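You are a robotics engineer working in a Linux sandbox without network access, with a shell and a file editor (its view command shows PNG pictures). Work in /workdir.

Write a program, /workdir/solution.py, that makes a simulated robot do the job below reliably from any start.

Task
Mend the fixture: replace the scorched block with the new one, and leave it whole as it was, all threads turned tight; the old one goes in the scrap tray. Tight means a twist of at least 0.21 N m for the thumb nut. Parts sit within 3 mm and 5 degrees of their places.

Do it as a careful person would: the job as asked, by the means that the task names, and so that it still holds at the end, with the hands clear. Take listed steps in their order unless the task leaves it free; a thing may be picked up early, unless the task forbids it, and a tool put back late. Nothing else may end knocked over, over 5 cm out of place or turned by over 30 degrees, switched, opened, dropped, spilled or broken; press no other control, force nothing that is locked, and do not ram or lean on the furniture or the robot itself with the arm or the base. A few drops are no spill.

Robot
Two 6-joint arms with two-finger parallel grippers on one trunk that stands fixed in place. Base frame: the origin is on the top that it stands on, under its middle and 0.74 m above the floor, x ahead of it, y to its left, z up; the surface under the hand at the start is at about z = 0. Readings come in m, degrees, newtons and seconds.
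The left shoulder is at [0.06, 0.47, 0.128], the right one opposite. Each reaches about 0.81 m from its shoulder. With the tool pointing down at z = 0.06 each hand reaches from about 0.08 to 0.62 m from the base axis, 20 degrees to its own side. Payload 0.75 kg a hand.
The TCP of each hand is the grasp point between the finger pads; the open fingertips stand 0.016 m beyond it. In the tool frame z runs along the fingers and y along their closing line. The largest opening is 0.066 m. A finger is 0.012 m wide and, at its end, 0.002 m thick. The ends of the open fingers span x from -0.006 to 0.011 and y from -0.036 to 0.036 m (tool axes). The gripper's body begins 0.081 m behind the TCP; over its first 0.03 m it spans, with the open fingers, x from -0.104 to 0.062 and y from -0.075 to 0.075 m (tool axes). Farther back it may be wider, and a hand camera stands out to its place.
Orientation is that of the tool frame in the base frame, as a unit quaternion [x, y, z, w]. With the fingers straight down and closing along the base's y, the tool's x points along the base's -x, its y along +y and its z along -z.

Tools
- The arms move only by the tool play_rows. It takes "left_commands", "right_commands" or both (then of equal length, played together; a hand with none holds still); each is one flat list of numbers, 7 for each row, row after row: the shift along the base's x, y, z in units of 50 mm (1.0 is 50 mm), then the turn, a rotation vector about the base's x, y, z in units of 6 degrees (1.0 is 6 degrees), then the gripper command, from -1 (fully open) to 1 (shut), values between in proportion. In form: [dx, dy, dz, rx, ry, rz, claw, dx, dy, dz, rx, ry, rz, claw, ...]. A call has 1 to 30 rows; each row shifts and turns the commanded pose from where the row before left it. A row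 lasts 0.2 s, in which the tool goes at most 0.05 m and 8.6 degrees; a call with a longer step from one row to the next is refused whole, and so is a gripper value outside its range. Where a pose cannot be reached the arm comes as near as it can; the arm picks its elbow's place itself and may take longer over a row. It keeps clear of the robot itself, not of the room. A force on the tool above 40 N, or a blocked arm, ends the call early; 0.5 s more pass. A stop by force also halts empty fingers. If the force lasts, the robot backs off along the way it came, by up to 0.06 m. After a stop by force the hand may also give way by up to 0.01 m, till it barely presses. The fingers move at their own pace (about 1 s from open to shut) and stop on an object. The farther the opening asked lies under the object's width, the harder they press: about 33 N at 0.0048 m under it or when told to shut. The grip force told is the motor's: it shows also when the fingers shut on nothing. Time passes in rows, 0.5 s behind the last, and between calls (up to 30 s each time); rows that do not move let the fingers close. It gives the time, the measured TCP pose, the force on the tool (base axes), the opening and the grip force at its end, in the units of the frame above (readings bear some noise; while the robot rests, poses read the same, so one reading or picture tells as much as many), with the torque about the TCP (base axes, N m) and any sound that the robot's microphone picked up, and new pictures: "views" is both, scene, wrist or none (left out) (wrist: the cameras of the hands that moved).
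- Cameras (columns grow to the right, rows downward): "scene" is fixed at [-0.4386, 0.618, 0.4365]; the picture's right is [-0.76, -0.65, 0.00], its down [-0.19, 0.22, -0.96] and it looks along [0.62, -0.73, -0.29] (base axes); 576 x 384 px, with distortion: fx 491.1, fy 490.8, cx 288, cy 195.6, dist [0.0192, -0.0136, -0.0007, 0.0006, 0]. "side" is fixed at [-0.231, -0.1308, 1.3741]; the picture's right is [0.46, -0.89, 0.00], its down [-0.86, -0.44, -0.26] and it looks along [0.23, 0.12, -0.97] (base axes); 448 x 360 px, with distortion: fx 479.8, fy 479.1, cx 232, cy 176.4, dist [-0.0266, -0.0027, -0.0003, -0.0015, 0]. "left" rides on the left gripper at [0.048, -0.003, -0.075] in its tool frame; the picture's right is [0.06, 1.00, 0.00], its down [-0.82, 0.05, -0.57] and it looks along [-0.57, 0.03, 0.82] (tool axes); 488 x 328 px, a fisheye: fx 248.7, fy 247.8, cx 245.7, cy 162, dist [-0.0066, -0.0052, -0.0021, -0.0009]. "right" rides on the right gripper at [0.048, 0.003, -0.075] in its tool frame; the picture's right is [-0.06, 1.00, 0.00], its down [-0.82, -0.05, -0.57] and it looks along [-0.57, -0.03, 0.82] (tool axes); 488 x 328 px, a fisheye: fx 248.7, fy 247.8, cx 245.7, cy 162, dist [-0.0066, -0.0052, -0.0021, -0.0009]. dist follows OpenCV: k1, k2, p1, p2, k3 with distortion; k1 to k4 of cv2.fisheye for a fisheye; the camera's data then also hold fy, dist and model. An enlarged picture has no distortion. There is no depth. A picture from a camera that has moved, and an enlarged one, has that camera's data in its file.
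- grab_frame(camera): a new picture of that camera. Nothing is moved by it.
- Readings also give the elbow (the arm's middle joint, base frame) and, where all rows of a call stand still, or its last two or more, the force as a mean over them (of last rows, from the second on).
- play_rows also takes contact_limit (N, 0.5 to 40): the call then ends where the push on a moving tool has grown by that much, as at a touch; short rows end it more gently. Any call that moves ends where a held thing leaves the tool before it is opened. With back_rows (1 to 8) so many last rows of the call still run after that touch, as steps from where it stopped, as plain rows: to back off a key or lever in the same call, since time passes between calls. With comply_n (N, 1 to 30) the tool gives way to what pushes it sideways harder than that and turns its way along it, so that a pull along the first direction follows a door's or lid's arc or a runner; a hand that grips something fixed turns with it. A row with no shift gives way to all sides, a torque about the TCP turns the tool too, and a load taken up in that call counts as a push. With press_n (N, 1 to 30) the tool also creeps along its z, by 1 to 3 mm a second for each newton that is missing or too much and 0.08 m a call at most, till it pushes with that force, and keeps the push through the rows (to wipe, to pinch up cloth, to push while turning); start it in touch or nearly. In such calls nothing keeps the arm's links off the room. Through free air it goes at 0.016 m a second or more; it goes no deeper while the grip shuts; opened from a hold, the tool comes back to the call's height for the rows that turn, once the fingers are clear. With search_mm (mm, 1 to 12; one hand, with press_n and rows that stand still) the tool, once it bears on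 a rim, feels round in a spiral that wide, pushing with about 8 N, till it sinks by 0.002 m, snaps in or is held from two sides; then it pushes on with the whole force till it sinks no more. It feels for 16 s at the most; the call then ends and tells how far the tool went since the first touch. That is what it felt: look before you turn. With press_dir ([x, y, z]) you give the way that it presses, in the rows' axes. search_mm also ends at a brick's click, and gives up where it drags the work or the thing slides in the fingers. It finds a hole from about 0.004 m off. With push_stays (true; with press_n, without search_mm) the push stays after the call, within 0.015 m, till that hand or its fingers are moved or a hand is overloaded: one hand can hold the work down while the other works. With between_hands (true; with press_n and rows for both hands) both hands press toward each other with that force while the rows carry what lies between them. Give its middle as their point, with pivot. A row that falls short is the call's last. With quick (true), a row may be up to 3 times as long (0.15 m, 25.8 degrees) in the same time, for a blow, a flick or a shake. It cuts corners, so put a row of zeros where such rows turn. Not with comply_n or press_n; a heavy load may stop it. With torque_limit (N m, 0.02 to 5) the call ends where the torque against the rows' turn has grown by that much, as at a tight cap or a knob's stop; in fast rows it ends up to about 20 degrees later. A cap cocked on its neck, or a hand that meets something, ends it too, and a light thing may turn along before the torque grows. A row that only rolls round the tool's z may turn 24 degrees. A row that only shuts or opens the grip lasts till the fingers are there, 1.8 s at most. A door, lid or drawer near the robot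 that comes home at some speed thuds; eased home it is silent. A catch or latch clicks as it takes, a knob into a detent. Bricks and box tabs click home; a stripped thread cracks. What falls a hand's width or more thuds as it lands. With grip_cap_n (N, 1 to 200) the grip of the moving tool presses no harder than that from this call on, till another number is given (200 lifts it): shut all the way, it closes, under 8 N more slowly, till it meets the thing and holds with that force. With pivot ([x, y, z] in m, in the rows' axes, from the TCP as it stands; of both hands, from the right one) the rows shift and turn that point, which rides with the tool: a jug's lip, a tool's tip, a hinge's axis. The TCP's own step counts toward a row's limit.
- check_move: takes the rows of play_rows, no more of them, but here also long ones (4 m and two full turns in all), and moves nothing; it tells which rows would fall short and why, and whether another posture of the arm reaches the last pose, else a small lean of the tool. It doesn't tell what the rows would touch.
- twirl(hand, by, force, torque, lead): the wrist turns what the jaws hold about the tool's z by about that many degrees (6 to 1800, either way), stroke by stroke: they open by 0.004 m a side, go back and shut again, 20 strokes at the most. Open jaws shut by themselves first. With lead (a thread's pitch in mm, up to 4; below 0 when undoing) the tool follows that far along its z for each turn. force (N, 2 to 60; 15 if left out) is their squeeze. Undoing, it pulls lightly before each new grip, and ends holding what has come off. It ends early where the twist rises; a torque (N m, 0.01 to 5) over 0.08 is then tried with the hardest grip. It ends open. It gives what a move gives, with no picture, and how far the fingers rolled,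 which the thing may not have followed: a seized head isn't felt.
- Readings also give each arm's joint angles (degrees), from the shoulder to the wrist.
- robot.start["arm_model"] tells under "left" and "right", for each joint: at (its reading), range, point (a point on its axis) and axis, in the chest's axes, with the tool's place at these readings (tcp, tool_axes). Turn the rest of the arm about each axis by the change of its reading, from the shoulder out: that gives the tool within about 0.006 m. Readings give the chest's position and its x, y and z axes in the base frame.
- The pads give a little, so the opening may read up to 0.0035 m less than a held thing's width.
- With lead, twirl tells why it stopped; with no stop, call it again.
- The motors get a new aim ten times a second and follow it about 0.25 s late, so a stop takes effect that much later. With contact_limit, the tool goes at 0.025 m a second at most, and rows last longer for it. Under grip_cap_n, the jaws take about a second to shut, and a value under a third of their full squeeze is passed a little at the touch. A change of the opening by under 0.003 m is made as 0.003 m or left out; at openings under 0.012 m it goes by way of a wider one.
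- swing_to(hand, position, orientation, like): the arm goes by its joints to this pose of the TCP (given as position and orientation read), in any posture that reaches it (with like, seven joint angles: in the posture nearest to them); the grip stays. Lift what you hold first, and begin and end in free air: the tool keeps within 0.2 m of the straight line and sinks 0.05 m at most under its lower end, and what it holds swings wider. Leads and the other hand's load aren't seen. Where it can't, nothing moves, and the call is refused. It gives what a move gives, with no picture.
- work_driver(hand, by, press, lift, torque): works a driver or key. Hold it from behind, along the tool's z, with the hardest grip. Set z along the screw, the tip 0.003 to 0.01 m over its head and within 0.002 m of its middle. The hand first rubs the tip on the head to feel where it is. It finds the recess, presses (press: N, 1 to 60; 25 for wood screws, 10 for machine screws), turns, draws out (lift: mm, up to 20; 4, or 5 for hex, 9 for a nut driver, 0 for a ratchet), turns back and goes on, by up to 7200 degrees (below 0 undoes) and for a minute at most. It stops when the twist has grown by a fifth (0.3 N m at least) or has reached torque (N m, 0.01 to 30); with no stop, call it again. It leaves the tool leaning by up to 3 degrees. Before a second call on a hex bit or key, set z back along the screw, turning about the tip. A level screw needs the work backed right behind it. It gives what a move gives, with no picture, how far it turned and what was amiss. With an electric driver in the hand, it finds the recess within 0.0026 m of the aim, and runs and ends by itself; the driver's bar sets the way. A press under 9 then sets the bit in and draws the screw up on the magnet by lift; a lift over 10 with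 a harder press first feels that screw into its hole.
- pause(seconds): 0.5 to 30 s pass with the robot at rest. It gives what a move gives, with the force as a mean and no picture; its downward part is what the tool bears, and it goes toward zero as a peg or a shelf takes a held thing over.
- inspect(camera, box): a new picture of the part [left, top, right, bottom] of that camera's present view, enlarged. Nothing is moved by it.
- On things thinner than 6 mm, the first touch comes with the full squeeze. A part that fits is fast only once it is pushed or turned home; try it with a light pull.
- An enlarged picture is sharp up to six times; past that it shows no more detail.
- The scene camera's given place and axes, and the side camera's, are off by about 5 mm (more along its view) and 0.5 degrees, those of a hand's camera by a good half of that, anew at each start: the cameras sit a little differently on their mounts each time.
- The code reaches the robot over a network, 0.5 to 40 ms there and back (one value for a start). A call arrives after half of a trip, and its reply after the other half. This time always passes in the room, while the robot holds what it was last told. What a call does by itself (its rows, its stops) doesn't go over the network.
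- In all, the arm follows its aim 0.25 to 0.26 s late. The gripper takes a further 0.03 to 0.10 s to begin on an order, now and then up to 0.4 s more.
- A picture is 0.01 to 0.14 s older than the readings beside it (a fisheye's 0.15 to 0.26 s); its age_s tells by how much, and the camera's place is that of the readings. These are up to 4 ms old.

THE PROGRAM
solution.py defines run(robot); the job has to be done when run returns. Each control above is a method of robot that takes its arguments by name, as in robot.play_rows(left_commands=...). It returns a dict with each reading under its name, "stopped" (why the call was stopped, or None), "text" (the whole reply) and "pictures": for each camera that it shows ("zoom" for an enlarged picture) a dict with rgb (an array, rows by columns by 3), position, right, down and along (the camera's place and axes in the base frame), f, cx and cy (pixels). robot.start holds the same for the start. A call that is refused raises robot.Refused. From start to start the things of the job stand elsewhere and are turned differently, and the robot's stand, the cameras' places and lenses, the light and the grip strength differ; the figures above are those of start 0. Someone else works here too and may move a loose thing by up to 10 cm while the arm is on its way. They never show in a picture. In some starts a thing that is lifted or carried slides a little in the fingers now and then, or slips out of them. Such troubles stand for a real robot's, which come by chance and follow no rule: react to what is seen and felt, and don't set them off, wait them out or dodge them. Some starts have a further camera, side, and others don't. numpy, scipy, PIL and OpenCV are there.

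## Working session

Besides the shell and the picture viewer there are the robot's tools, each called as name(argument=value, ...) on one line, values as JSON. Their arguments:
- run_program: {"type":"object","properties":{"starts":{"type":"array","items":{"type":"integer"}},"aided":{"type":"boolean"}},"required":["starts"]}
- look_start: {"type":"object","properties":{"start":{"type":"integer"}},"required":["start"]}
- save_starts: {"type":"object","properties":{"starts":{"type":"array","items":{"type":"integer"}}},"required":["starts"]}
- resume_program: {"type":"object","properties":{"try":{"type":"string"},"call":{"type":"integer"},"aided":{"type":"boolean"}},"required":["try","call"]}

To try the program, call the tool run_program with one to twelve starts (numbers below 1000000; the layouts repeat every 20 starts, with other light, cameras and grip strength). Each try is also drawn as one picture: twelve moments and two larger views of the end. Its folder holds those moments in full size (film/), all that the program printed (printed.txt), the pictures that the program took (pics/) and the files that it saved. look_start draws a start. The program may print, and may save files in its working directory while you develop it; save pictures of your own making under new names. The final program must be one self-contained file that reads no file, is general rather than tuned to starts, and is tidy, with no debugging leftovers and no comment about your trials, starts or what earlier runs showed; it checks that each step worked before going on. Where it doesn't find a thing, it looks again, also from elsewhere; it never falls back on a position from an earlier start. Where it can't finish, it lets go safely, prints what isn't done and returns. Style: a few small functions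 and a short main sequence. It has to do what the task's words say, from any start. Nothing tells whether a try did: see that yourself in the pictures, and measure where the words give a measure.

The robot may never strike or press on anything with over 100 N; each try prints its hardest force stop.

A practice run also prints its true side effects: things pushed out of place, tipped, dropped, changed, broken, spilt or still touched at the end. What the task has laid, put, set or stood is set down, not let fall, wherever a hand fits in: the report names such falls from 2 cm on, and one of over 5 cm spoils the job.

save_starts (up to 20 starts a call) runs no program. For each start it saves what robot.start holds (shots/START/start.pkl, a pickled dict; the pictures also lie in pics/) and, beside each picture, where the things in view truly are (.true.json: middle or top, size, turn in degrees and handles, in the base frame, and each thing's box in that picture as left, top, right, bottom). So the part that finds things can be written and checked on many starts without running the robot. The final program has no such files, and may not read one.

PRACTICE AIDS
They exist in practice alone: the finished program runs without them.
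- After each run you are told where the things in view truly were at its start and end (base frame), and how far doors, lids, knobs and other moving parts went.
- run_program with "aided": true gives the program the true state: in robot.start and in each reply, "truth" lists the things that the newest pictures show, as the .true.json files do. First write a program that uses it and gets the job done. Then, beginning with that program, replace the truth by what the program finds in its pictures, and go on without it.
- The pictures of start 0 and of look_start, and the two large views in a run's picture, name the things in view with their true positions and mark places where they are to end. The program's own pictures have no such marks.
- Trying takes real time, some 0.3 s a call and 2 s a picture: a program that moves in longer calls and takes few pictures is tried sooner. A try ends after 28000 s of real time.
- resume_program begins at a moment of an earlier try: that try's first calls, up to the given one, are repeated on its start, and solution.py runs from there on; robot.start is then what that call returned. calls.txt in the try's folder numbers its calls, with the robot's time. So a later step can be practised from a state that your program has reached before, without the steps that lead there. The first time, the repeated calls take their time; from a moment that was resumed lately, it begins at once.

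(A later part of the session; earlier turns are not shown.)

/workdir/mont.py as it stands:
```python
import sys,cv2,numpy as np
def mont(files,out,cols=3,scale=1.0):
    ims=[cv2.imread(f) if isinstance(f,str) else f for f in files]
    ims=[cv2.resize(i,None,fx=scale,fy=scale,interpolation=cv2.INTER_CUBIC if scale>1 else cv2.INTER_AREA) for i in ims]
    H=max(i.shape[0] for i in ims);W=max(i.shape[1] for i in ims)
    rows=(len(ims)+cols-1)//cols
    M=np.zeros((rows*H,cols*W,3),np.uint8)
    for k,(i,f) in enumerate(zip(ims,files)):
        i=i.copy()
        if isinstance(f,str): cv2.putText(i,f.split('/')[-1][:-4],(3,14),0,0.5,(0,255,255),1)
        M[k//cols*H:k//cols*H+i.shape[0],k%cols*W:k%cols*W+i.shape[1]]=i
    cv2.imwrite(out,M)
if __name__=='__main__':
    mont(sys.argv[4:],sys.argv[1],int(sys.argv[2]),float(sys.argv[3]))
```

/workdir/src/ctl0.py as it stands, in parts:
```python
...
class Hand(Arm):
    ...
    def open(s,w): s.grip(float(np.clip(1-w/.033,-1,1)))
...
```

```bash
cd /workdir && tail -n +91 runs/006_start18/out.txt | grep -v "  glide  \| look " | cut -c1-150 | sed 's/ sd .*//'; python3 -c "
import pickle
st,log=pickle.load(open('runs/006_start18/log.pkl','rb'))
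log=[l for l in log if l[2]]
for i,(n,k,o) in enumerate(log):
    if o['stopped'] or 'sound' in o['text']: print(i+1,o['t'],o['stopped'],[l for l in o['text'].split('\n') if 'sound' in l])
"; python3 mont.py tmp/m.png 3 1.1 $(ls runs/006_start18/pics/*zoom.png | tail -n 10 | head -9)
```

```text
  glide lift 151 d [0.  0.  6.5] err [-0.   0.8  0.2] qerr [ 0.02 -0.03  0.09  0.05 -0.3  -0.08] F [ 0.   0.2 -3.8]
left locate nut 154 ql 0.59 innov [ 0.5 -2.  -5.4] [ 0.6 -0.1  0.2] at [269.4  79.2 151. ] in hand [-2.1  0.  26.4]
[([0.269, 0.079, 0.16], 48.0, 1), ([0.125, -0.232, 0.009], 74.0, 0)]
  glide touch 158 d [ -0.6  -0.4 -17.4] err [ 0.6 -0.7  2.4] qerr [-0.04  0.46  0.19  0.16 -0.35 -0.07] F [-0.9  4.  18. ]
left locate nut 161 ql 0.72 innov [-0.4  0.3 -0. ] [0.2 0.5 0. ] at [150.3 267.4  -1.6] in hand [-1.5  0.7 65.2]
[([0.149, 0.266, 0.009], 33.0, 0), ([0.125, -0.232, 0.009], 74.0, 0)]
===== left collar
left locate collar 166 ql 0.27 innov [-0.2  0.1  0.1] [-0.  0. -0.] at [270.  78. 117.] in hand [ 0.6 -1.4 46.6]
gripped 0.0229 32.7
left locate collar 178 ql 0.13 innov [-0.9 -0.3  0.9] [-0.8  0.2 -0.1] at [270.  78. 117.] in hand [ 0.7 -0.2 17.8]
  glide lift 179 d [ 0.   0.  38.2] err [-1.6 -0.2  0.7] qerr [-0.28  0.21 -0.17  0.19  0.08 -0.52] F [-0.2  0.2 -2.8]
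left locate collar 181 ql 0.35 innov [0.3 1.5 4.5] [-1.8 -0.1 -0.2] at [268.5  79.  159.4] in hand [ 2.2 -0.1 13.4]
[([0.269, 0.078, 0.161], -89.0, 0), ([0.124, -0.183, 0.005], -92.0, 0)]
  glide touch 185 d [  0.4   1.1 -19.1] err [ 0.7 -0.7  7.2] qerr [ 0.11  1.11  0.57 -0.04 -1.56 -0.18] F [-0.1  1.7  2.8]
left locate collar 188 ql 0.27 innov [0.1 0.9 0. ] [-0.1 -0.   0. ] at [150.6 221.4   3.2] in hand [ 6.   0.3 56.5]
[([0.15, 0.218, 0.005], -88.0, 0), ([0.124, -0.183, 0.005], -92.0, 0)]
===== left bridge
left locate bridge 192 ql 0.89 innov [-0.   0.5 -0.6] [ 0.3 -0.  -0.1] at [270.   10.5  80.4] in hand [ 0.4 -1.3 64.1]
gripped 0.0354 32.5
left locate bridge 201 ql 0.86 innov [-0.2 -0.4  0.5] [0.3 1.9 0.2] at [269.7  10.2  80.9] in hand [ 2.  -1.  38.8]
  glide lift 202 d [ 0.   0.  74.2] err [ 2.7 -1.1 -2.1] qerr [ 0.17 -0.73  0.84  0.15 -0.29 -0.2 ] F [-4.1  7.5 -4.9]
left locate bridge 203 ql 0.82 innov [-1.1 -0.5  0.5] [-0.4  2.   0. ] at [272.3   7.2 156.1] in hand [ 1.6 -2.1 38.3]
[([0.273, 0.008, 0.171], -90.0, 0)]
  glide touch 207 d [ -1.9  -4.  -19.2] err [0.9 2.9 8.1] qerr [ 0.21  1.96 -0.27 -0.04 -1.18  0.15] F [ 0.9  8.8 28.9]
left locate bridge 210 ql 0.88 innov [0.1 0.4 1.4] [ 0.3  0.1 -0.1] at [ 58.8 204.6   5.5] in hand [ 2.8 -0.7 71.4]
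[([0.058, 0.211, 0.018], -90.0, 0)]
===== left sleeve
left locate sleeve 215 ql 0.78 innov [ 0.5 -0.7  0.4] [-0.5 -0.1 -0. ] at [270.5  77.3  75.4] in hand [-4.3  5.1 51.2]
gripped 0.018 33.0
left locate sleeve 227 ql 0.49 innov [-0.3  0.6 -0.8] [-0.  -0.1  0. ] at [270.6  77.2  74.5] in hand [-0.8  0.  31.7]
  glide lift 228 d [ 0.   0.  78.8] err [ 1.9 -2.6  0. ] qerr [-0.01 -0.67  1.    0.14 -0.33 -0.16] F [-0.6 -0.9 -2.1]
left locate sleeve 230 ql 0.63 innov [ 0.   0.1 -0.8] [ 1.8 -0.  -0.1] at [272.   75.4 151.8] in hand [-0.7  0.1 32.5]
[([0.272, 0.075, 0.169], -90.0, 0), ([0.27, -0.058, 0.09], -90.0, 0)]
  glide touch 234 d [  1.4  -4.1 -22.2] err [-0.7  2.4  1.8] qerr [ 0.08  0.71 -0.51 -0.15 -0.06  0.19] F [-0.6  1.6 13.1]
left locate sleeve 237 ql 0.72 innov [-0.  -0.  -0.1] [0.1 0.3 0. ] at [149.3 171.5  -2.3] in hand [-0.1 -0.5 69.6]
[([0.149, 0.169, 0.015], -90.0, 0), ([0.27, -0.058, 0.09], -90.0, 0)]
===== right sleeve
right locate sleeve 242 ql 0.62 innov [ 0.3 -0.  -0.1] [-0.1 -0.   0. ] at [270.3 -58.   74.9] in hand [ 0.1 -0.  57.8]
gripped 0.0183 33.0
right locate sleeve 253 ql 0.57 innov [-0.4  2.3 -2.5] [-0.  0. -0.] at [269.9 -55.8  72.4] in hand [-1.3  0.  33. ]
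  glide lift 254 d [ 0.   0.  79.5] err [-0.  -1.3 -0.2] qerr [-0.08 -0.   -0.03  0.35 -0.3  -0.25] F [ 0.4  0.9 -2.4]
right locate sleeve 256 ql 0.57 innov [ 0.1 -1.5  1.6] [-0.9 -0.5  0.1] at [269.2 -57.9 153.1] in hand [ 0.2 -0.1 31.5]
[([0.149, 0.169, 0.015], -90.0, 0), ([0.269, -0.058, 0.17], -92.0, 1)]
  glide touch 259 d [  0.5  -0.2 -18.7] err [1.1 1.2 2.4] qerr [ 0.06  0.17  0.36  0.07 -0.35 -0.15] F [-1.5 -1.7 14.8]
right locate sleeve 262 ql 0.72 innov [ 0.9 -0.4 -0.4] [ 0.1  0.1 -0. ] at [ 192.1 -179.3   -2.1] in hand [-1.  -1.  69.1]
[([0.149, 0.169, 0.015], -90.0, 0), ([0.194, -0.181, 0.015], -93.0, 0)]
===== right plate
right locate plate 266 ql 0.53 innov [-0.3  0.1  1.4] [-0.3 -0.1  0. ] at [269.7  10.1  68.4] in hand [ 1.1  1.1 40.2]
gripped 0.055 33.1
right locate plate 276 ql 0.48 innov [-0.6 -0.3 -0.2] [-0.4 -1.5 -0.2] at [269.2  10.9  67.9] in hand [ 0.4  0.  17.4]
  glide lift 277 d [ 0.   0.  86.7] err [-0.4 -0.5  0.7] qerr [ 0.01 -0.07  0.28 -0.07 -0.42  0.08] F [-3.3 -7.6 -4.4]
right locate plate 278 ql 0.49 innov [ 0.  0. -0.] [ 0.1 -0.1  0. ] at [268.2  11.9 155.4] in hand [ 0.3  0.  17.5]
[([0.268, 0.011, 0.161], -90.0, 0)]
  glide touch 281 d [ -0.4  -1.1 -19.3] err [-0.   2.7  8.2] qerr [-0.03  1.34  0.5   0.16 -0.99 -0.29] F [ 1.9 -6.8 29.6]
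right locate plate 284 ql 0.37 innov [ 2.5 -0.5  2.1] [-0.6  0.2 -0.2] at [  32.5 -197.8    6.3] in hand [-2.4 -3.1 51.4]
[([0.035, -0.208, 0.007], -91.0, 0)]
===== right old
right locate old 288 ql 0.33 innov [-0.1 -0.8  0.1] [ 0.  0. -0.] at [269.9   9.2  45.1] in hand [-1.4  0.1 49. ]
gripped 0.0451 33.1
right locate old 299 ql 0.24 innov [ 0.8 -0.3  2.4] [ 1.5 -1.3 -0.2] at [269.9   9.2  45.1] in hand [-2.2  0.4 27.6]
  glide lift 300 d [  0.    0.  109.4] err [ 1.1 -1.4  0.1] qerr [ 0.1   0.34 -0.58  0.18  0.3  -0.12] F [-4.2 -8.3 -4.4]
right locate old 301 ql 0.51 innov [0.4 1.4 1.3] [-0.4 -0.2  0. ] at [270.1  10.2 157.1] in hand [-2.8 -0.  26.2]
[([0.27, 0.01, 0.171], -90.0, 0)]
  glide touch 304 d [ -0.7  -2.7 -19.8] err [1.6 0.4 4.3] qerr [ 0.29  0.38  0.45 -0.33 -0.67  0.81] F [-1.  -1.2 15.8]
right locate old 307 ql 0.64 innov [ 0.6 -0.8  1.5] [-0.1  0.1 -0.2] at [ 292.1 -187.5    1.8] in hand [-3.8 -0.7 61.6]
[([0.291, -0.192, 0.016], -90.0, 0)]
185 254.8 stopped in row 6 (left hand): the force on the tool passed its limit at 44 N (the readings are from after the stop); the commanded pose is now the measured one []
```

View /workdir/tmp/m.png

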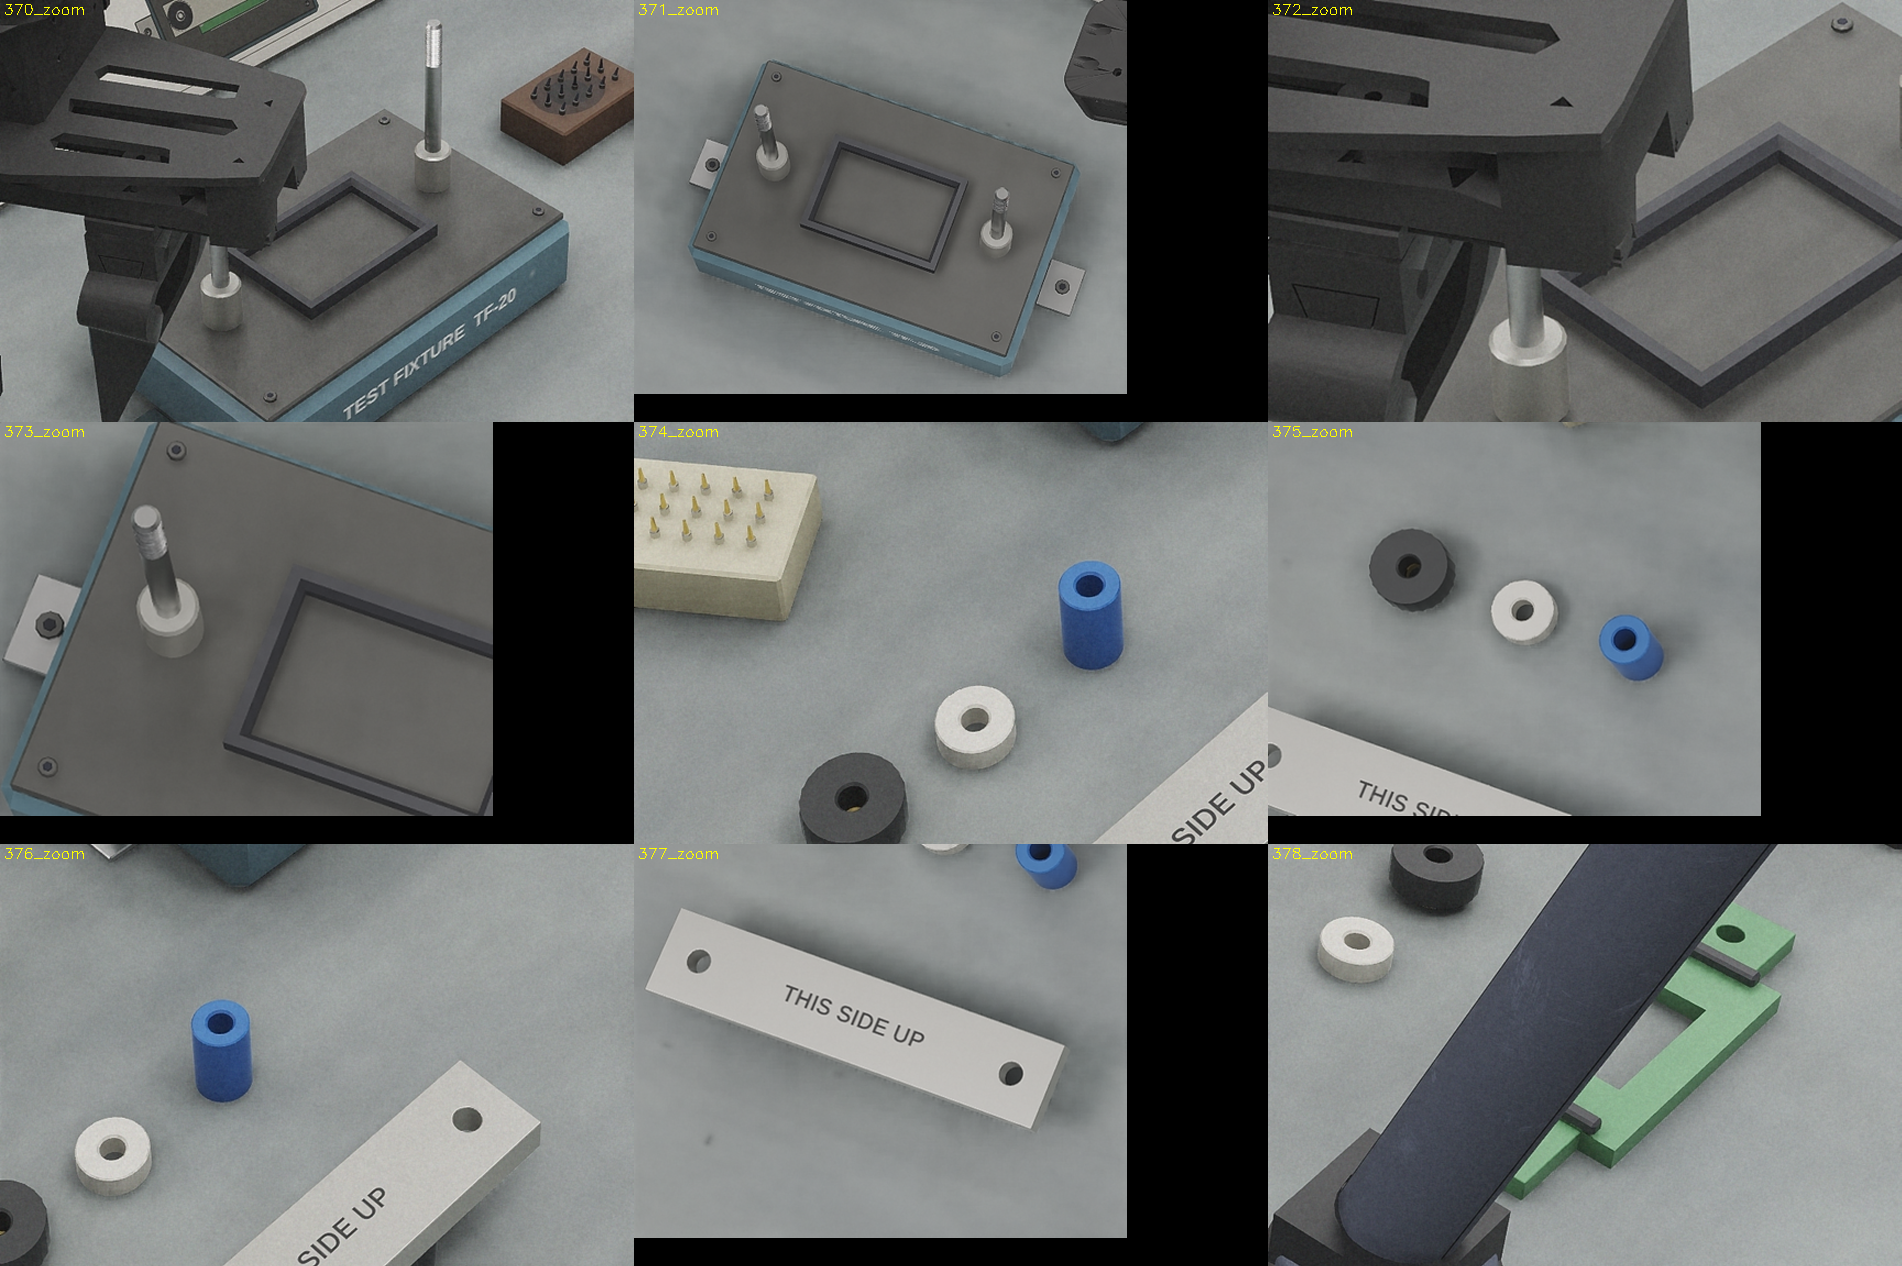

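```bash
cd /workdir && ls -la . src runs && cat src/kin0.py
```

```text
.:
total 92
drwxr-xr-x  8 agent agent  4096 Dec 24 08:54 .
drwxr-xr-x 22 root  root   4096 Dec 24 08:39 ..
-rw-r--r--  1 agent agent  1281 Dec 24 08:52 dev.py
-rw-r--r--  1 agent agent 13134 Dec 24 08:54 lib0.py
-rw-r--r--  1 agent agent   746 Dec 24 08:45 mont.py
drwxr-xr-x  2 agent agent  4096 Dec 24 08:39 pics
drwxr-xr-x  8 agent agent  4096 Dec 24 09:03 runs
drwxr-xr-x 22 agent agent  4096 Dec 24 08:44 shots
-rw-r--r--  1 agent agent 21316 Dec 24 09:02 solution.py
drwxr-xr-x  2 agent agent  4096 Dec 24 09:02 src
drwxr-xr-x  3 agent agent  4096 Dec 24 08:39 start0
-rw-r--r--  1 agent agent   635 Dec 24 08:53 t1.py
-rw-r--r--  1 agent agent  3170 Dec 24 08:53 t2.py
-rw-r--r--  1 agent agent  1407 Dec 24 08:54 t3.py
drwxr-xr-x  2 agent agent  4096 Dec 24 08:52 tmp

runs:
total 32
drwxr-xr-x 8 agent agent 4096 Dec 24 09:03 .
drwxr-xr-x 8 agent agent 4096 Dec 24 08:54 ..
drwxr-xr-x 4 agent agent 4096 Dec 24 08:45 002_start5
drwxr-xr-x 4 agent agent 4096 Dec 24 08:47 003_start5
drwxr-xr-x 4 agent agent 4096 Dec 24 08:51 004_start14
drwxr-xr-x 4 agent agent 4096 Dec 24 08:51 004_start5
drwxr-xr-x 4 agent agent 4096 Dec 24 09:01 005_start5
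drwxr-xr-x 4 agent agent 4096 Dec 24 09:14 006_start18

src:
total 44
drwxr-xr-x 2 agent agent 4096 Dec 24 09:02 .
drwxr-xr-x 8 agent agent 4096 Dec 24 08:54 ..
-rw-r--r-- 1 agent agent 5127 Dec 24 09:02 ctl0.py
-rw-r--r-- 1 agent agent 1112 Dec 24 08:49 exp1.py
-rw-r--r-- 1 agent agent 2445 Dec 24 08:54 exp2.py
-rw-r--r-- 1 agent agent 3055 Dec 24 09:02 exp3.py
-rw-r--r-- 1 agent agent 3046 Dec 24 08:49 kin0.py
-rw-r--r-- 1 agent agent 2922 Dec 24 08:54 model0.py
-rw-r--r-- 1 agent agent 7166 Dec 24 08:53 vis0.py
import numpy as np, cv2, pickle, time, json
from scipy.spatial.transform import Rotation as Rot
np.set_printoptions(precision=4,suppress=True,linewidth=200)

def pose(p=(0,0,0), R=None):
    T=np.eye(4); T[:3,3]=p
    if R is not None: T[:3,:3]=R
    return T
def rot(v): return cv2.Rodrigues(np.asarray(v,float))[0]
def rotvec(R): return Rot.from_matrix(R).as_rotvec()
def yaw(deg): return rot([0,0,np.radians(deg)])
inv=np.linalg.inv
DOWN=np.diag([-1.,1,-1])

class Log:
    def __init__(s,robot): s.r=robot; s.start=robot.start; s.Refused=robot.Refused; s.log=[]; s.n=0
    def __getattr__(s,name):
        def f(**k):
            o=getattr(s.r,name)(**k); s.n+=1
            s.log.append((name,k,o)); return o
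        return f
    def save(s,name='log.pkl'): pickle.dump((s.start,s.log),open(name,'wb'))

class Arm:
    def __init__(s,robot,hand):
        s.robot,s.hand=robot,hand
        m=robot.start['arm_model'][hand]; k=[0,1,3,4,5,6]
        s.q0=np.radians(m['at'])[k]; s.pt=np.array(m['point'])[k]+robot.start['chest position']; s.ax=np.array(m['axis'])[k]
        s.ax/=np.linalg.norm(s.ax,axis=1)[:,None]
        s.T0=pose(np.array(m['tcp'])+robot.start['chest position'],Rot.from_matrix(np.array(m['tool_axes']).T).as_matrix())
        s.q=s.q0.copy(); s.take(robot.start); s.cmd=s.T.copy(); s.claw=-1
    def fk(s,q):
        R,t=np.eye(3),np.zeros(3); P=[];A=[]
        for p,a,d in zip(s.pt,s.ax,q-s.q0):
            P.append(R@p+t);A.append(R@a)
            r=rot(a*d); t=t+R@(p-r@p); R=R@r
        T=pose(t,R)@s.T0; A=np.array(A)
        return T,np.vstack([np.cross(A,T[:3,3]-np.array(P)).T,A.T])
    def ik(s,T,q=None):
        q=(s.q if q is None else q).copy()
        for _ in range(40):
            F,J=s.fk(q); e=np.r_[T[:3,3]-F[:3,3],rotvec(T[:3,:3]@F[:3,:3].T)]
            if np.abs(e).max()<1e-6: break
            d=np.linalg.solve(J.T@J+1e-6*np.eye(6),J.T@e); q+=d*min(1,.3/np.abs(d).max())
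        return q
    def take(s,o):
        h=s.hand; s.o=o
        s.T=pose(o[h+'_position'],Rot.from_quat(o[h+'_orientation']).as_matrix())
        s.q=s.ik(s.T,np.radians(o[h+'_joint angles'])[[0,1,3,4,5,6]])
        s.width=o[h+'_gripper_width']; s.force=np.array(o[h+'_force']); s.torque=np.array(o[h+'_torque'])
    def play(s,poses,**k):
        for i in range(0,len(poses),30):
            rows=[]
            for T in poses[i:i+30]:
                rows+=[*((T[:3,3]-s.cmd[:3,3])/.05),*(np.degrees(rotvec(T[:3,:3]@s.cmd[:3,:3].T))/6),s.claw]; s.cmd=T
            o=s.robot.play_rows(**{s.hand+'_commands':[float(x) for x in rows]},**k); s.take(o)
            if o['stopped']: print('STOPPED',o['stopped']); break
        return o
    def line(s,T,step=.03,ang=7,hold=0,**k):
        d=T[:3,3]-s.cmd[:3,3]; w=rotvec(T[:3,:3]@s.cmd[:3,:3].T)
        n=int(max(1,np.ceil(np.linalg.norm(d)/step),np.ceil(np.degrees(np.linalg.norm(w))/ang)))
        return s.play([pose(s.cmd[:3,3]+d*i/n,rot(w*i/n)@s.cmd[:3,:3]) for i in range(1,n+1)]+[T]*hold,**k)
    def grip(s,c,**k):
        s.claw=c; return s.play([s.cmd],**k)
```

```bash
cd /workdir && cat src/vis0.py src/model0.py
```

```text
from scipy.spatial import ConvexHull
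MM=1e-3
def carry(T,X): return X@T[:3,:3].T+T[:3,3]
def unit(v): return v/(np.linalg.norm(v,axis=-1,keepdims=True)+1e-12)
def nudge(d,pivot):
    R=rot(d[3:]); return pose(pivot+d[:3]-R@pivot,R)

class Solid:
    def __init__(s,points,colour):
        P=np.asarray(points,float)*MM; hull=ConvexHull(P); eq=hull.equations
        s.corners=P; s.colour=np.array(colour,float)
        s.planes=eq[np.unique(eq.round(5),axis=0,return_index=True)[1]]
        s.middle=P.mean(0); s.radius=np.linalg.norm(P-s.middle,axis=1).max()
        marks=[]
        for i,(tri,others) in enumerate(zip(hull.simplices,hull.neighbors)):
            for k,j in enumerate(others):
                if j>i and eq[i,:3]@eq[j,:3]<.9999:
                    ia,ib=np.delete(tri,k); a,b=P[ia],P[ib]; n=int(np.ceil(np.linalg.norm(b-a)/MM))
                    marks+=[[*(a+(b-a)*(m+.5)/n),*((b-a)/n),*eq[i,:3],*eq[j,:3],ia,ib,(m+.5)/n] for m in range(n)]
        s.marks=np.array(marks)
def box(hx,hy,z0,z1,colour,at=(0,0),bevel=0):
    cuts=bevel*(1-np.eye(3)) if bevel else np.zeros((1,3))
    return Solid([(at[0]+i*(hx-a),at[1]+j*(hy-b),z) for a,b,c in cuts for i in (-1,1) for j in (-1,1) for z in (z0+c,z1-c)],colour)
def disc(r,z0,z1,colour,at=(0,0),top=None):
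    A=np.linspace(0,2*np.pi,40 if r>6 else 20,endpoint=False)
    return Solid([(at[0]+q*np.cos(a),at[1]+q*np.sin(a),z) for q,z in ((r,z0),(top or r,z1)) for a in A],colour)

TABLE=(185,190,188); HIDDEN=(np.nan,)*3
class View:
    def __init__(s,pic,T=None):
        s.img=pic['rgb'].astype('f4'); s.f=pic['f']; s.c=np.array([pic['cx'],pic['cy']])-.5
        s.read=pose(pic['position'],Rot.from_matrix(np.c_[pic['right'],pic['down'],pic['along']]).as_matrix())
        s.T=s.read if T is None else T
    def project(s,X):
        C=(X-s.T[:3,3])@s.T[:3,:3]
        return s.c+s.f*C[...,:2]/np.maximum(C[...,2:],1e-3)
    def rays(s,uv):
        return unit(np.concatenate([(uv-s.c)/s.f,np.ones_like(uv[...,:1])],-1))@s.T[:3,:3].T
    def inside(s,uv,m=3):
        return ((uv>m)&(uv<np.array(s.img.shape[1::-1])-1-m)).all(-1)

def cast(scene,origin,rays):
    depth=np.full(len(rays),9.); colour=np.tile(np.array(TABLE,float),(len(rays),1))
    for solids,T in scene:
        o=(origin-T[:3,3])@T[:3,:3]; D=rays@T[:3,:3]
        for b in solids:
            c=b.middle-o; k=np.flatnonzero((D@c)**2>c@c-b.radius**2)
            if not len(k): continue
            den=D[k]@b.planes[:,:3].T+1e-12; t=-(b.planes[:,:3]@o+b.planes[:,3])/den
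            tin=np.where(den<0,t,-9); face=tin.argmax(1); near=tin.max(1)
            hit=(near>0)&(near<np.where(den>0,t,9).min(1))&(near<depth[k])
            up=b.planes[face[hit],:3]@T[2,:3]
            depth[k[hit]]=near[hit]; colour[k[hit]]=b.colour*(.78+.22*up[:,None])
    return depth,colour

def outline(view,movers,others,spacing=4,gap=1.5,ids=False):
    M=[];I=[]
    for a,(solids,T) in enumerate(movers):
        m=np.vstack([b.marks for b in solids])
        w=m[:,:12].reshape(-1,4,3)@T[:3,:3].T; w[:,0]+=T[:3,3]; M.append(w)
        if ids: I.append(np.c_[np.full(len(m),a),np.concatenate([np.full(len(b.marks),i) for i,b in enumerate(solids)]),m[:,12:]])
    X,step,n1,n2=np.concatenate(M).transpose(1,0,2)
    eye=view.T[:3,3]; f1,f2=((eye-X)*n1).sum(1)>0,((eye-X)*n2).sum(1)>0
    uv=view.project(X); t=view.project(X+step)-uv
    ok=((f1!=f2)|(f1&((n1*n2).sum(1)<.8)))&view.inside(uv)
    k=np.flatnonzero(np.diff(np.cumsum(ok*np.linalg.norm(t,axis=1))//spacing,prepend=0))
    X,uv,n=X[k],uv[k],unit(t[k])[:,::-1]*[1,-1]
    depth,colour=cast(movers+others,eye,view.rays(np.vstack([uv,uv+gap*n,uv-gap*n,uv+.1*n,uv-.1*n])))
    c=colour.reshape(5,-1,3); jump=c[3]-c[4]
    clean=np.abs(c[1]-c[3]).sum(1)+np.abs(c[2]-c[4]).sum(1)<.4*np.abs(jump).sum(1)
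    ok=(depth[:len(X)]>np.linalg.norm(X-eye,axis=1)-.3*MM)&(np.linalg.norm(jump,axis=1)>20)&clean
    if ids: return X[ok],n[ok],jump[ok],np.vstack(I)[k][ok]
    return X[ok],n[ok],jump[ok]

def sample(img,uv):
    uv=uv.astype('f4'); return cv2.remap(img,uv[...,0],uv[...,1],cv2.INTER_LINEAR,borderMode=cv2.BORDER_REPLICATE)

def find_edges(view,uv,n,jump,reach):
    s=np.arange(-reach-1,reach+1.1,.5); t=n[:,::-1]*[1,-1]
    prof=sum(sample(view.img,(uv+k*t)[:,None]+s[:,None]*n[:,None]) for k in (-1,0,1))/3
    prof=(prof*unit(jump)[:,None]).sum(2)
    g=prof[:,3:]-prof[:,:-3]; s=(s[3:]+s[:-3])/2
    size=np.linalg.norm(jump,axis=1,keepdims=True)
    peak=(g[:,1:-1]>=g[:,2:])&(g[:,1:-1]>g[:,:-2])
    k=(peak*np.minimum(g[:,1:-1],.5*size)*np.exp(-.5*(s[1:-1]/reach)**2)).argmax(1)
    r=np.arange(len(k)); a,b,c=g[r,k],g[r,k+1],g[r,k+2]
    found=peak[r,k]&(b>np.maximum(6,.12*size[:,0]))
    return s[k+1]+.25*np.clip((a-c)/(a-2*b+c-1e-6),-1,1),found*np.minimum(b/40,1)

def motion(view,X,pivot):
    e=1e-5; uv=view.project(X)
    return uv,np.stack([(view.project(carry(nudge(e*d,pivot),X))-uv)/e for d in np.eye(6)],-1)

def contrast(view,uv,n,jump,w):
    img=cv2.GaussianBlur(view.img,(0,0),w/2)
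    d=sample(img,uv+w*n)-sample(img,uv-w*n)
    size=np.linalg.norm(jump,axis=-1); along=(d*jump).sum(-1)/size
    return (along/np.sqrt((d*d).sum(-1)+(.4*size)**2+100)).mean(-1)

def align(view,movers,others,pivot,sigma,search=True):
    rng=np.random.default_rng(0); sigma=np.asarray(sigma,float); d=np.zeros(6)
    def edges(spacing):
        D=nudge(d,pivot); X,n,jump=outline(view,[(b,D@T) for b,T in movers],others,spacing)
        return carry(inv(D),X),n,jump
    if search:
        X,n,jump=edges(3)
        if len(X)<10: return np.eye(4),0.,None
        k=rng.permutation(len(X))[:250]; X,n,jump=X[k],n[k],jump[k]
        uv,J=motion(view,X,pivot); cov=np.diag(sigma**2)*1.5
        for _ in range(9):
            spread=np.sqrt(np.einsum('nik,kl,nil->',J,cov,J)/len(X))
            if spread<1.5: break
            H=d+rng.standard_normal((600,6))@np.linalg.cholesky(cov+1e-16*np.eye(6)).T; H[0]=d
            score=contrast(view,uv+np.einsum('nik,hk->hni',J,H),n,jump,np.clip(spread/4,1.5,6))-.004*((H/sigma)**2).sum(1)
            best=H[np.argsort(-score)[:20]]; d=best[:3].mean(0); cov=.8*np.cov(best.T)+.15*cov
    for reach in (5,3,2):
        X,n,jump=edges(4 if reach>2 else 3)
        if len(X)<10: return np.eye(4),0.,None
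        uv,J=motion(view,carry(nudge(d,pivot),X),pivot+d[:3]); A=np.einsum('ni,nik->nk',n,J)
        off,w0=find_edges(view,uv,n,jump,reach); step=np.zeros(6)
        for tol in np.geomspace(reach,reach/4,5):
            w=w0/(1+((off-A@step)/tol)**2)**2
            H=A.T@(A*w[:,None])+np.diag(sigma**-2.)
            step=np.linalg.solve(H,A.T@(w*off)-d/sigma**2)
        d=d+step
    res=off-A@step
    view.last=(uv+J@step,n,res,w0)
    return nudge(d,pivot),np.mean((w0>0)&(np.abs(res)<1)),np.sqrt(np.diag(inv(H)))

def draw(view,lasts=None,k=2):
    im=cv2.resize(view.img[:,:,::-1].astype('u1'),None,fx=k,fy=k,interpolation=cv2.INTER_CUBIC)
    for uv,n,res,w in (lasts or [view.last]):
        for p,r,ww in zip(uv,res,w):
            cv2.circle(im,tuple(int(x) for x in np.round(((p+.5)*k-.5)*8)),8,(0,255,0) if ww>0 and abs(r)<.5 else (0,255,255) if ww>0 and abs(r)<1 else (0,0,255),-1,cv2.LINE_AA,3)
    return im
PAR=dict(bx=65,by=100,bz=42,bb=4,dx=61,dy=96,db=.8,sx=52.5,sy=87.5,sr=1.5,sz=46.6,tx=15,ty=122,tz=3,tsy=112,tsr=4.3,tsz=5,
 fx=29,fy=41,fz=52,fix=25,fiy=37,pr=9,postr=4,postz=139,postt=3.2,postc=137,
 nx=28,ny=52,wx=16,wy=84,ox=13,oy=27,rx=18,ry=49.5,rw=2.5,nh=5.5,
 slr=10,slh=5.5,brx=18,bry=84,brh=5.5,lx=11,ly=37,lr=4,lt=2.5,
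 cr=12.5,cdr=11,cz=8.5,ch=5.5,kr=15.8,kz=5,kt=17,hr=10,kh=5,
 blx=23,bly=35,blz=22,blb=1.2,px=9,py=11,pinr=1.6)
def models(P):
    globals().update({'_'+k:v for k,v in P.items()})
    SIGNS=[(i,j) for i in (-1,1) for j in (-1,1)]
    DARK,STEEL,WHITE,GREEN=(78,80,86),(175,175,172),(212,214,208),(125,188,135)
    M={}
    M['base']=[box(_bx,_by,0,_bz,(118,160,172),bevel=_bb),box(_dx,_dy,42,45,(132,135,131))]
    M['base']+=[disc(_sr,45,_sz,DARK,(i*_sx,j*_sy)) for i,j in SIGNS]
    for j in (-1,1):
        M['base']+=[box(_tx,(_ty-98)/2,0,_tz,(200,200,200),(0,j*(_ty+98)/2)),disc(_tsr,_tz,_tsz,(120,122,122),(0,j*_tsy)),
            box(_fx,(_fy-_fiy)/2,45,_fz,(92,94,102),(0,j*(_fy+_fiy)/2)),box((_fx-_fix)/2,_fy,45,_fz,(92,94,102),(j*(_fx+_fix)/2,0)),
            disc(_pr,45,67,STEEL,(0,j*68)),disc(_postr,67,_postc,STEEL,(0,j*68)),disc(_postr,_postc,_postz,STEEL,(0,j*68),_postt)]
    M['plate']=[b for j in (-1,1) for b in (box((_nx-_ox)/2,_ny,0,8,GREEN,(j*(_nx+_ox)/2,0)),box(_wx,(_wy-_oy)/2,0,8,GREEN,(0,j*(_wy+_oy)/2)),
        box(_rx,_rw,8,13,(92,94,102),(0,j*_ry)),disc(_nh,7,8.02,(70,115,80),(0,j*68)))]
    M['sleeve']=[disc(_slr,0,30,(60,110,200)),disc(_slh,29,30.02,(25,50,110))]
    M['bridge']=[box(_brx,_bry,24,36,WHITE)]+[disc(_lt,0,24,DARK,(i*_lx,j*_ly),_lr) for i,j in SIGNS]+[disc(_brh,35,36.02,(140,140,138),(0,j*68)) for j in (-1,1)]
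    M['collar']=[disc(_cr,0,_cz,WHITE),disc(_cdr,8,9,DARK),disc(_ch,8,9.02,(140,140,138))]
    M['nut']=[disc(_kr,_kz,_kt,(88,90,94)),disc(_hr,0,_kz,(170,140,60)),disc(_kh,16,_kt+.02,(35,35,35))]
    for name,c,pin in (('new',(228,228,200),(195,175,110)),('old',(70,55,48),(50,48,48))):
        M[name]=[box(_blx,_bly,0,_blz,c,bevel=_blb)]+[disc(_pinr,22,31,pin,(i*_px,j*_py),.4) for i in (-1,0,1) for j in range(-2,3)]
    return M
SEATS=[('old',0,45),('plate',0,67),('sleeve',68,75),('sleeve',-68,75),('bridge',0,81),('collar',68,117),('collar',-68,117),('nut',68,126),('nut',-68,126)]
def mount(h):
    s=1 if h=='left' else -1
    al=unit(np.array([-.5738,.0347*s,.8183])); r=unit(np.array([.0604*s,.9982,0])); r=unit(r-al*(r@al))
    return pose([.0475,-.0031*s,-.0753],np.c_[r,np.cross(al,r),al])
FINGER={s:[Solid([(x,s*y,z) for x,y,z in [(7.7,0,16),(-2.3,0,16),(7.7,1.5,16),(-2.3,1.5,16),(19.3,6.2,-44),(19.3,28.3,-44),(-24.8,6.2,-44),(-24.8,28.3,-44)]],(55,55,55)),
   Solid([(x,s*y,z) for x,y,z in [(27,9,-25),(27,60,-25),(10,17,-16),(10,60,-16),(30,5,-70),(30,60,-70),(-40,5,-70),(-40,60,-70),(-26,6,-44),(-26,60,-30)]],HIDDEN)] for s in (-1,1)}
def fingers(T,w): return [(FINGER[s],T@pose([0,s*w/2,0])) for s in (-1,1)]
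```

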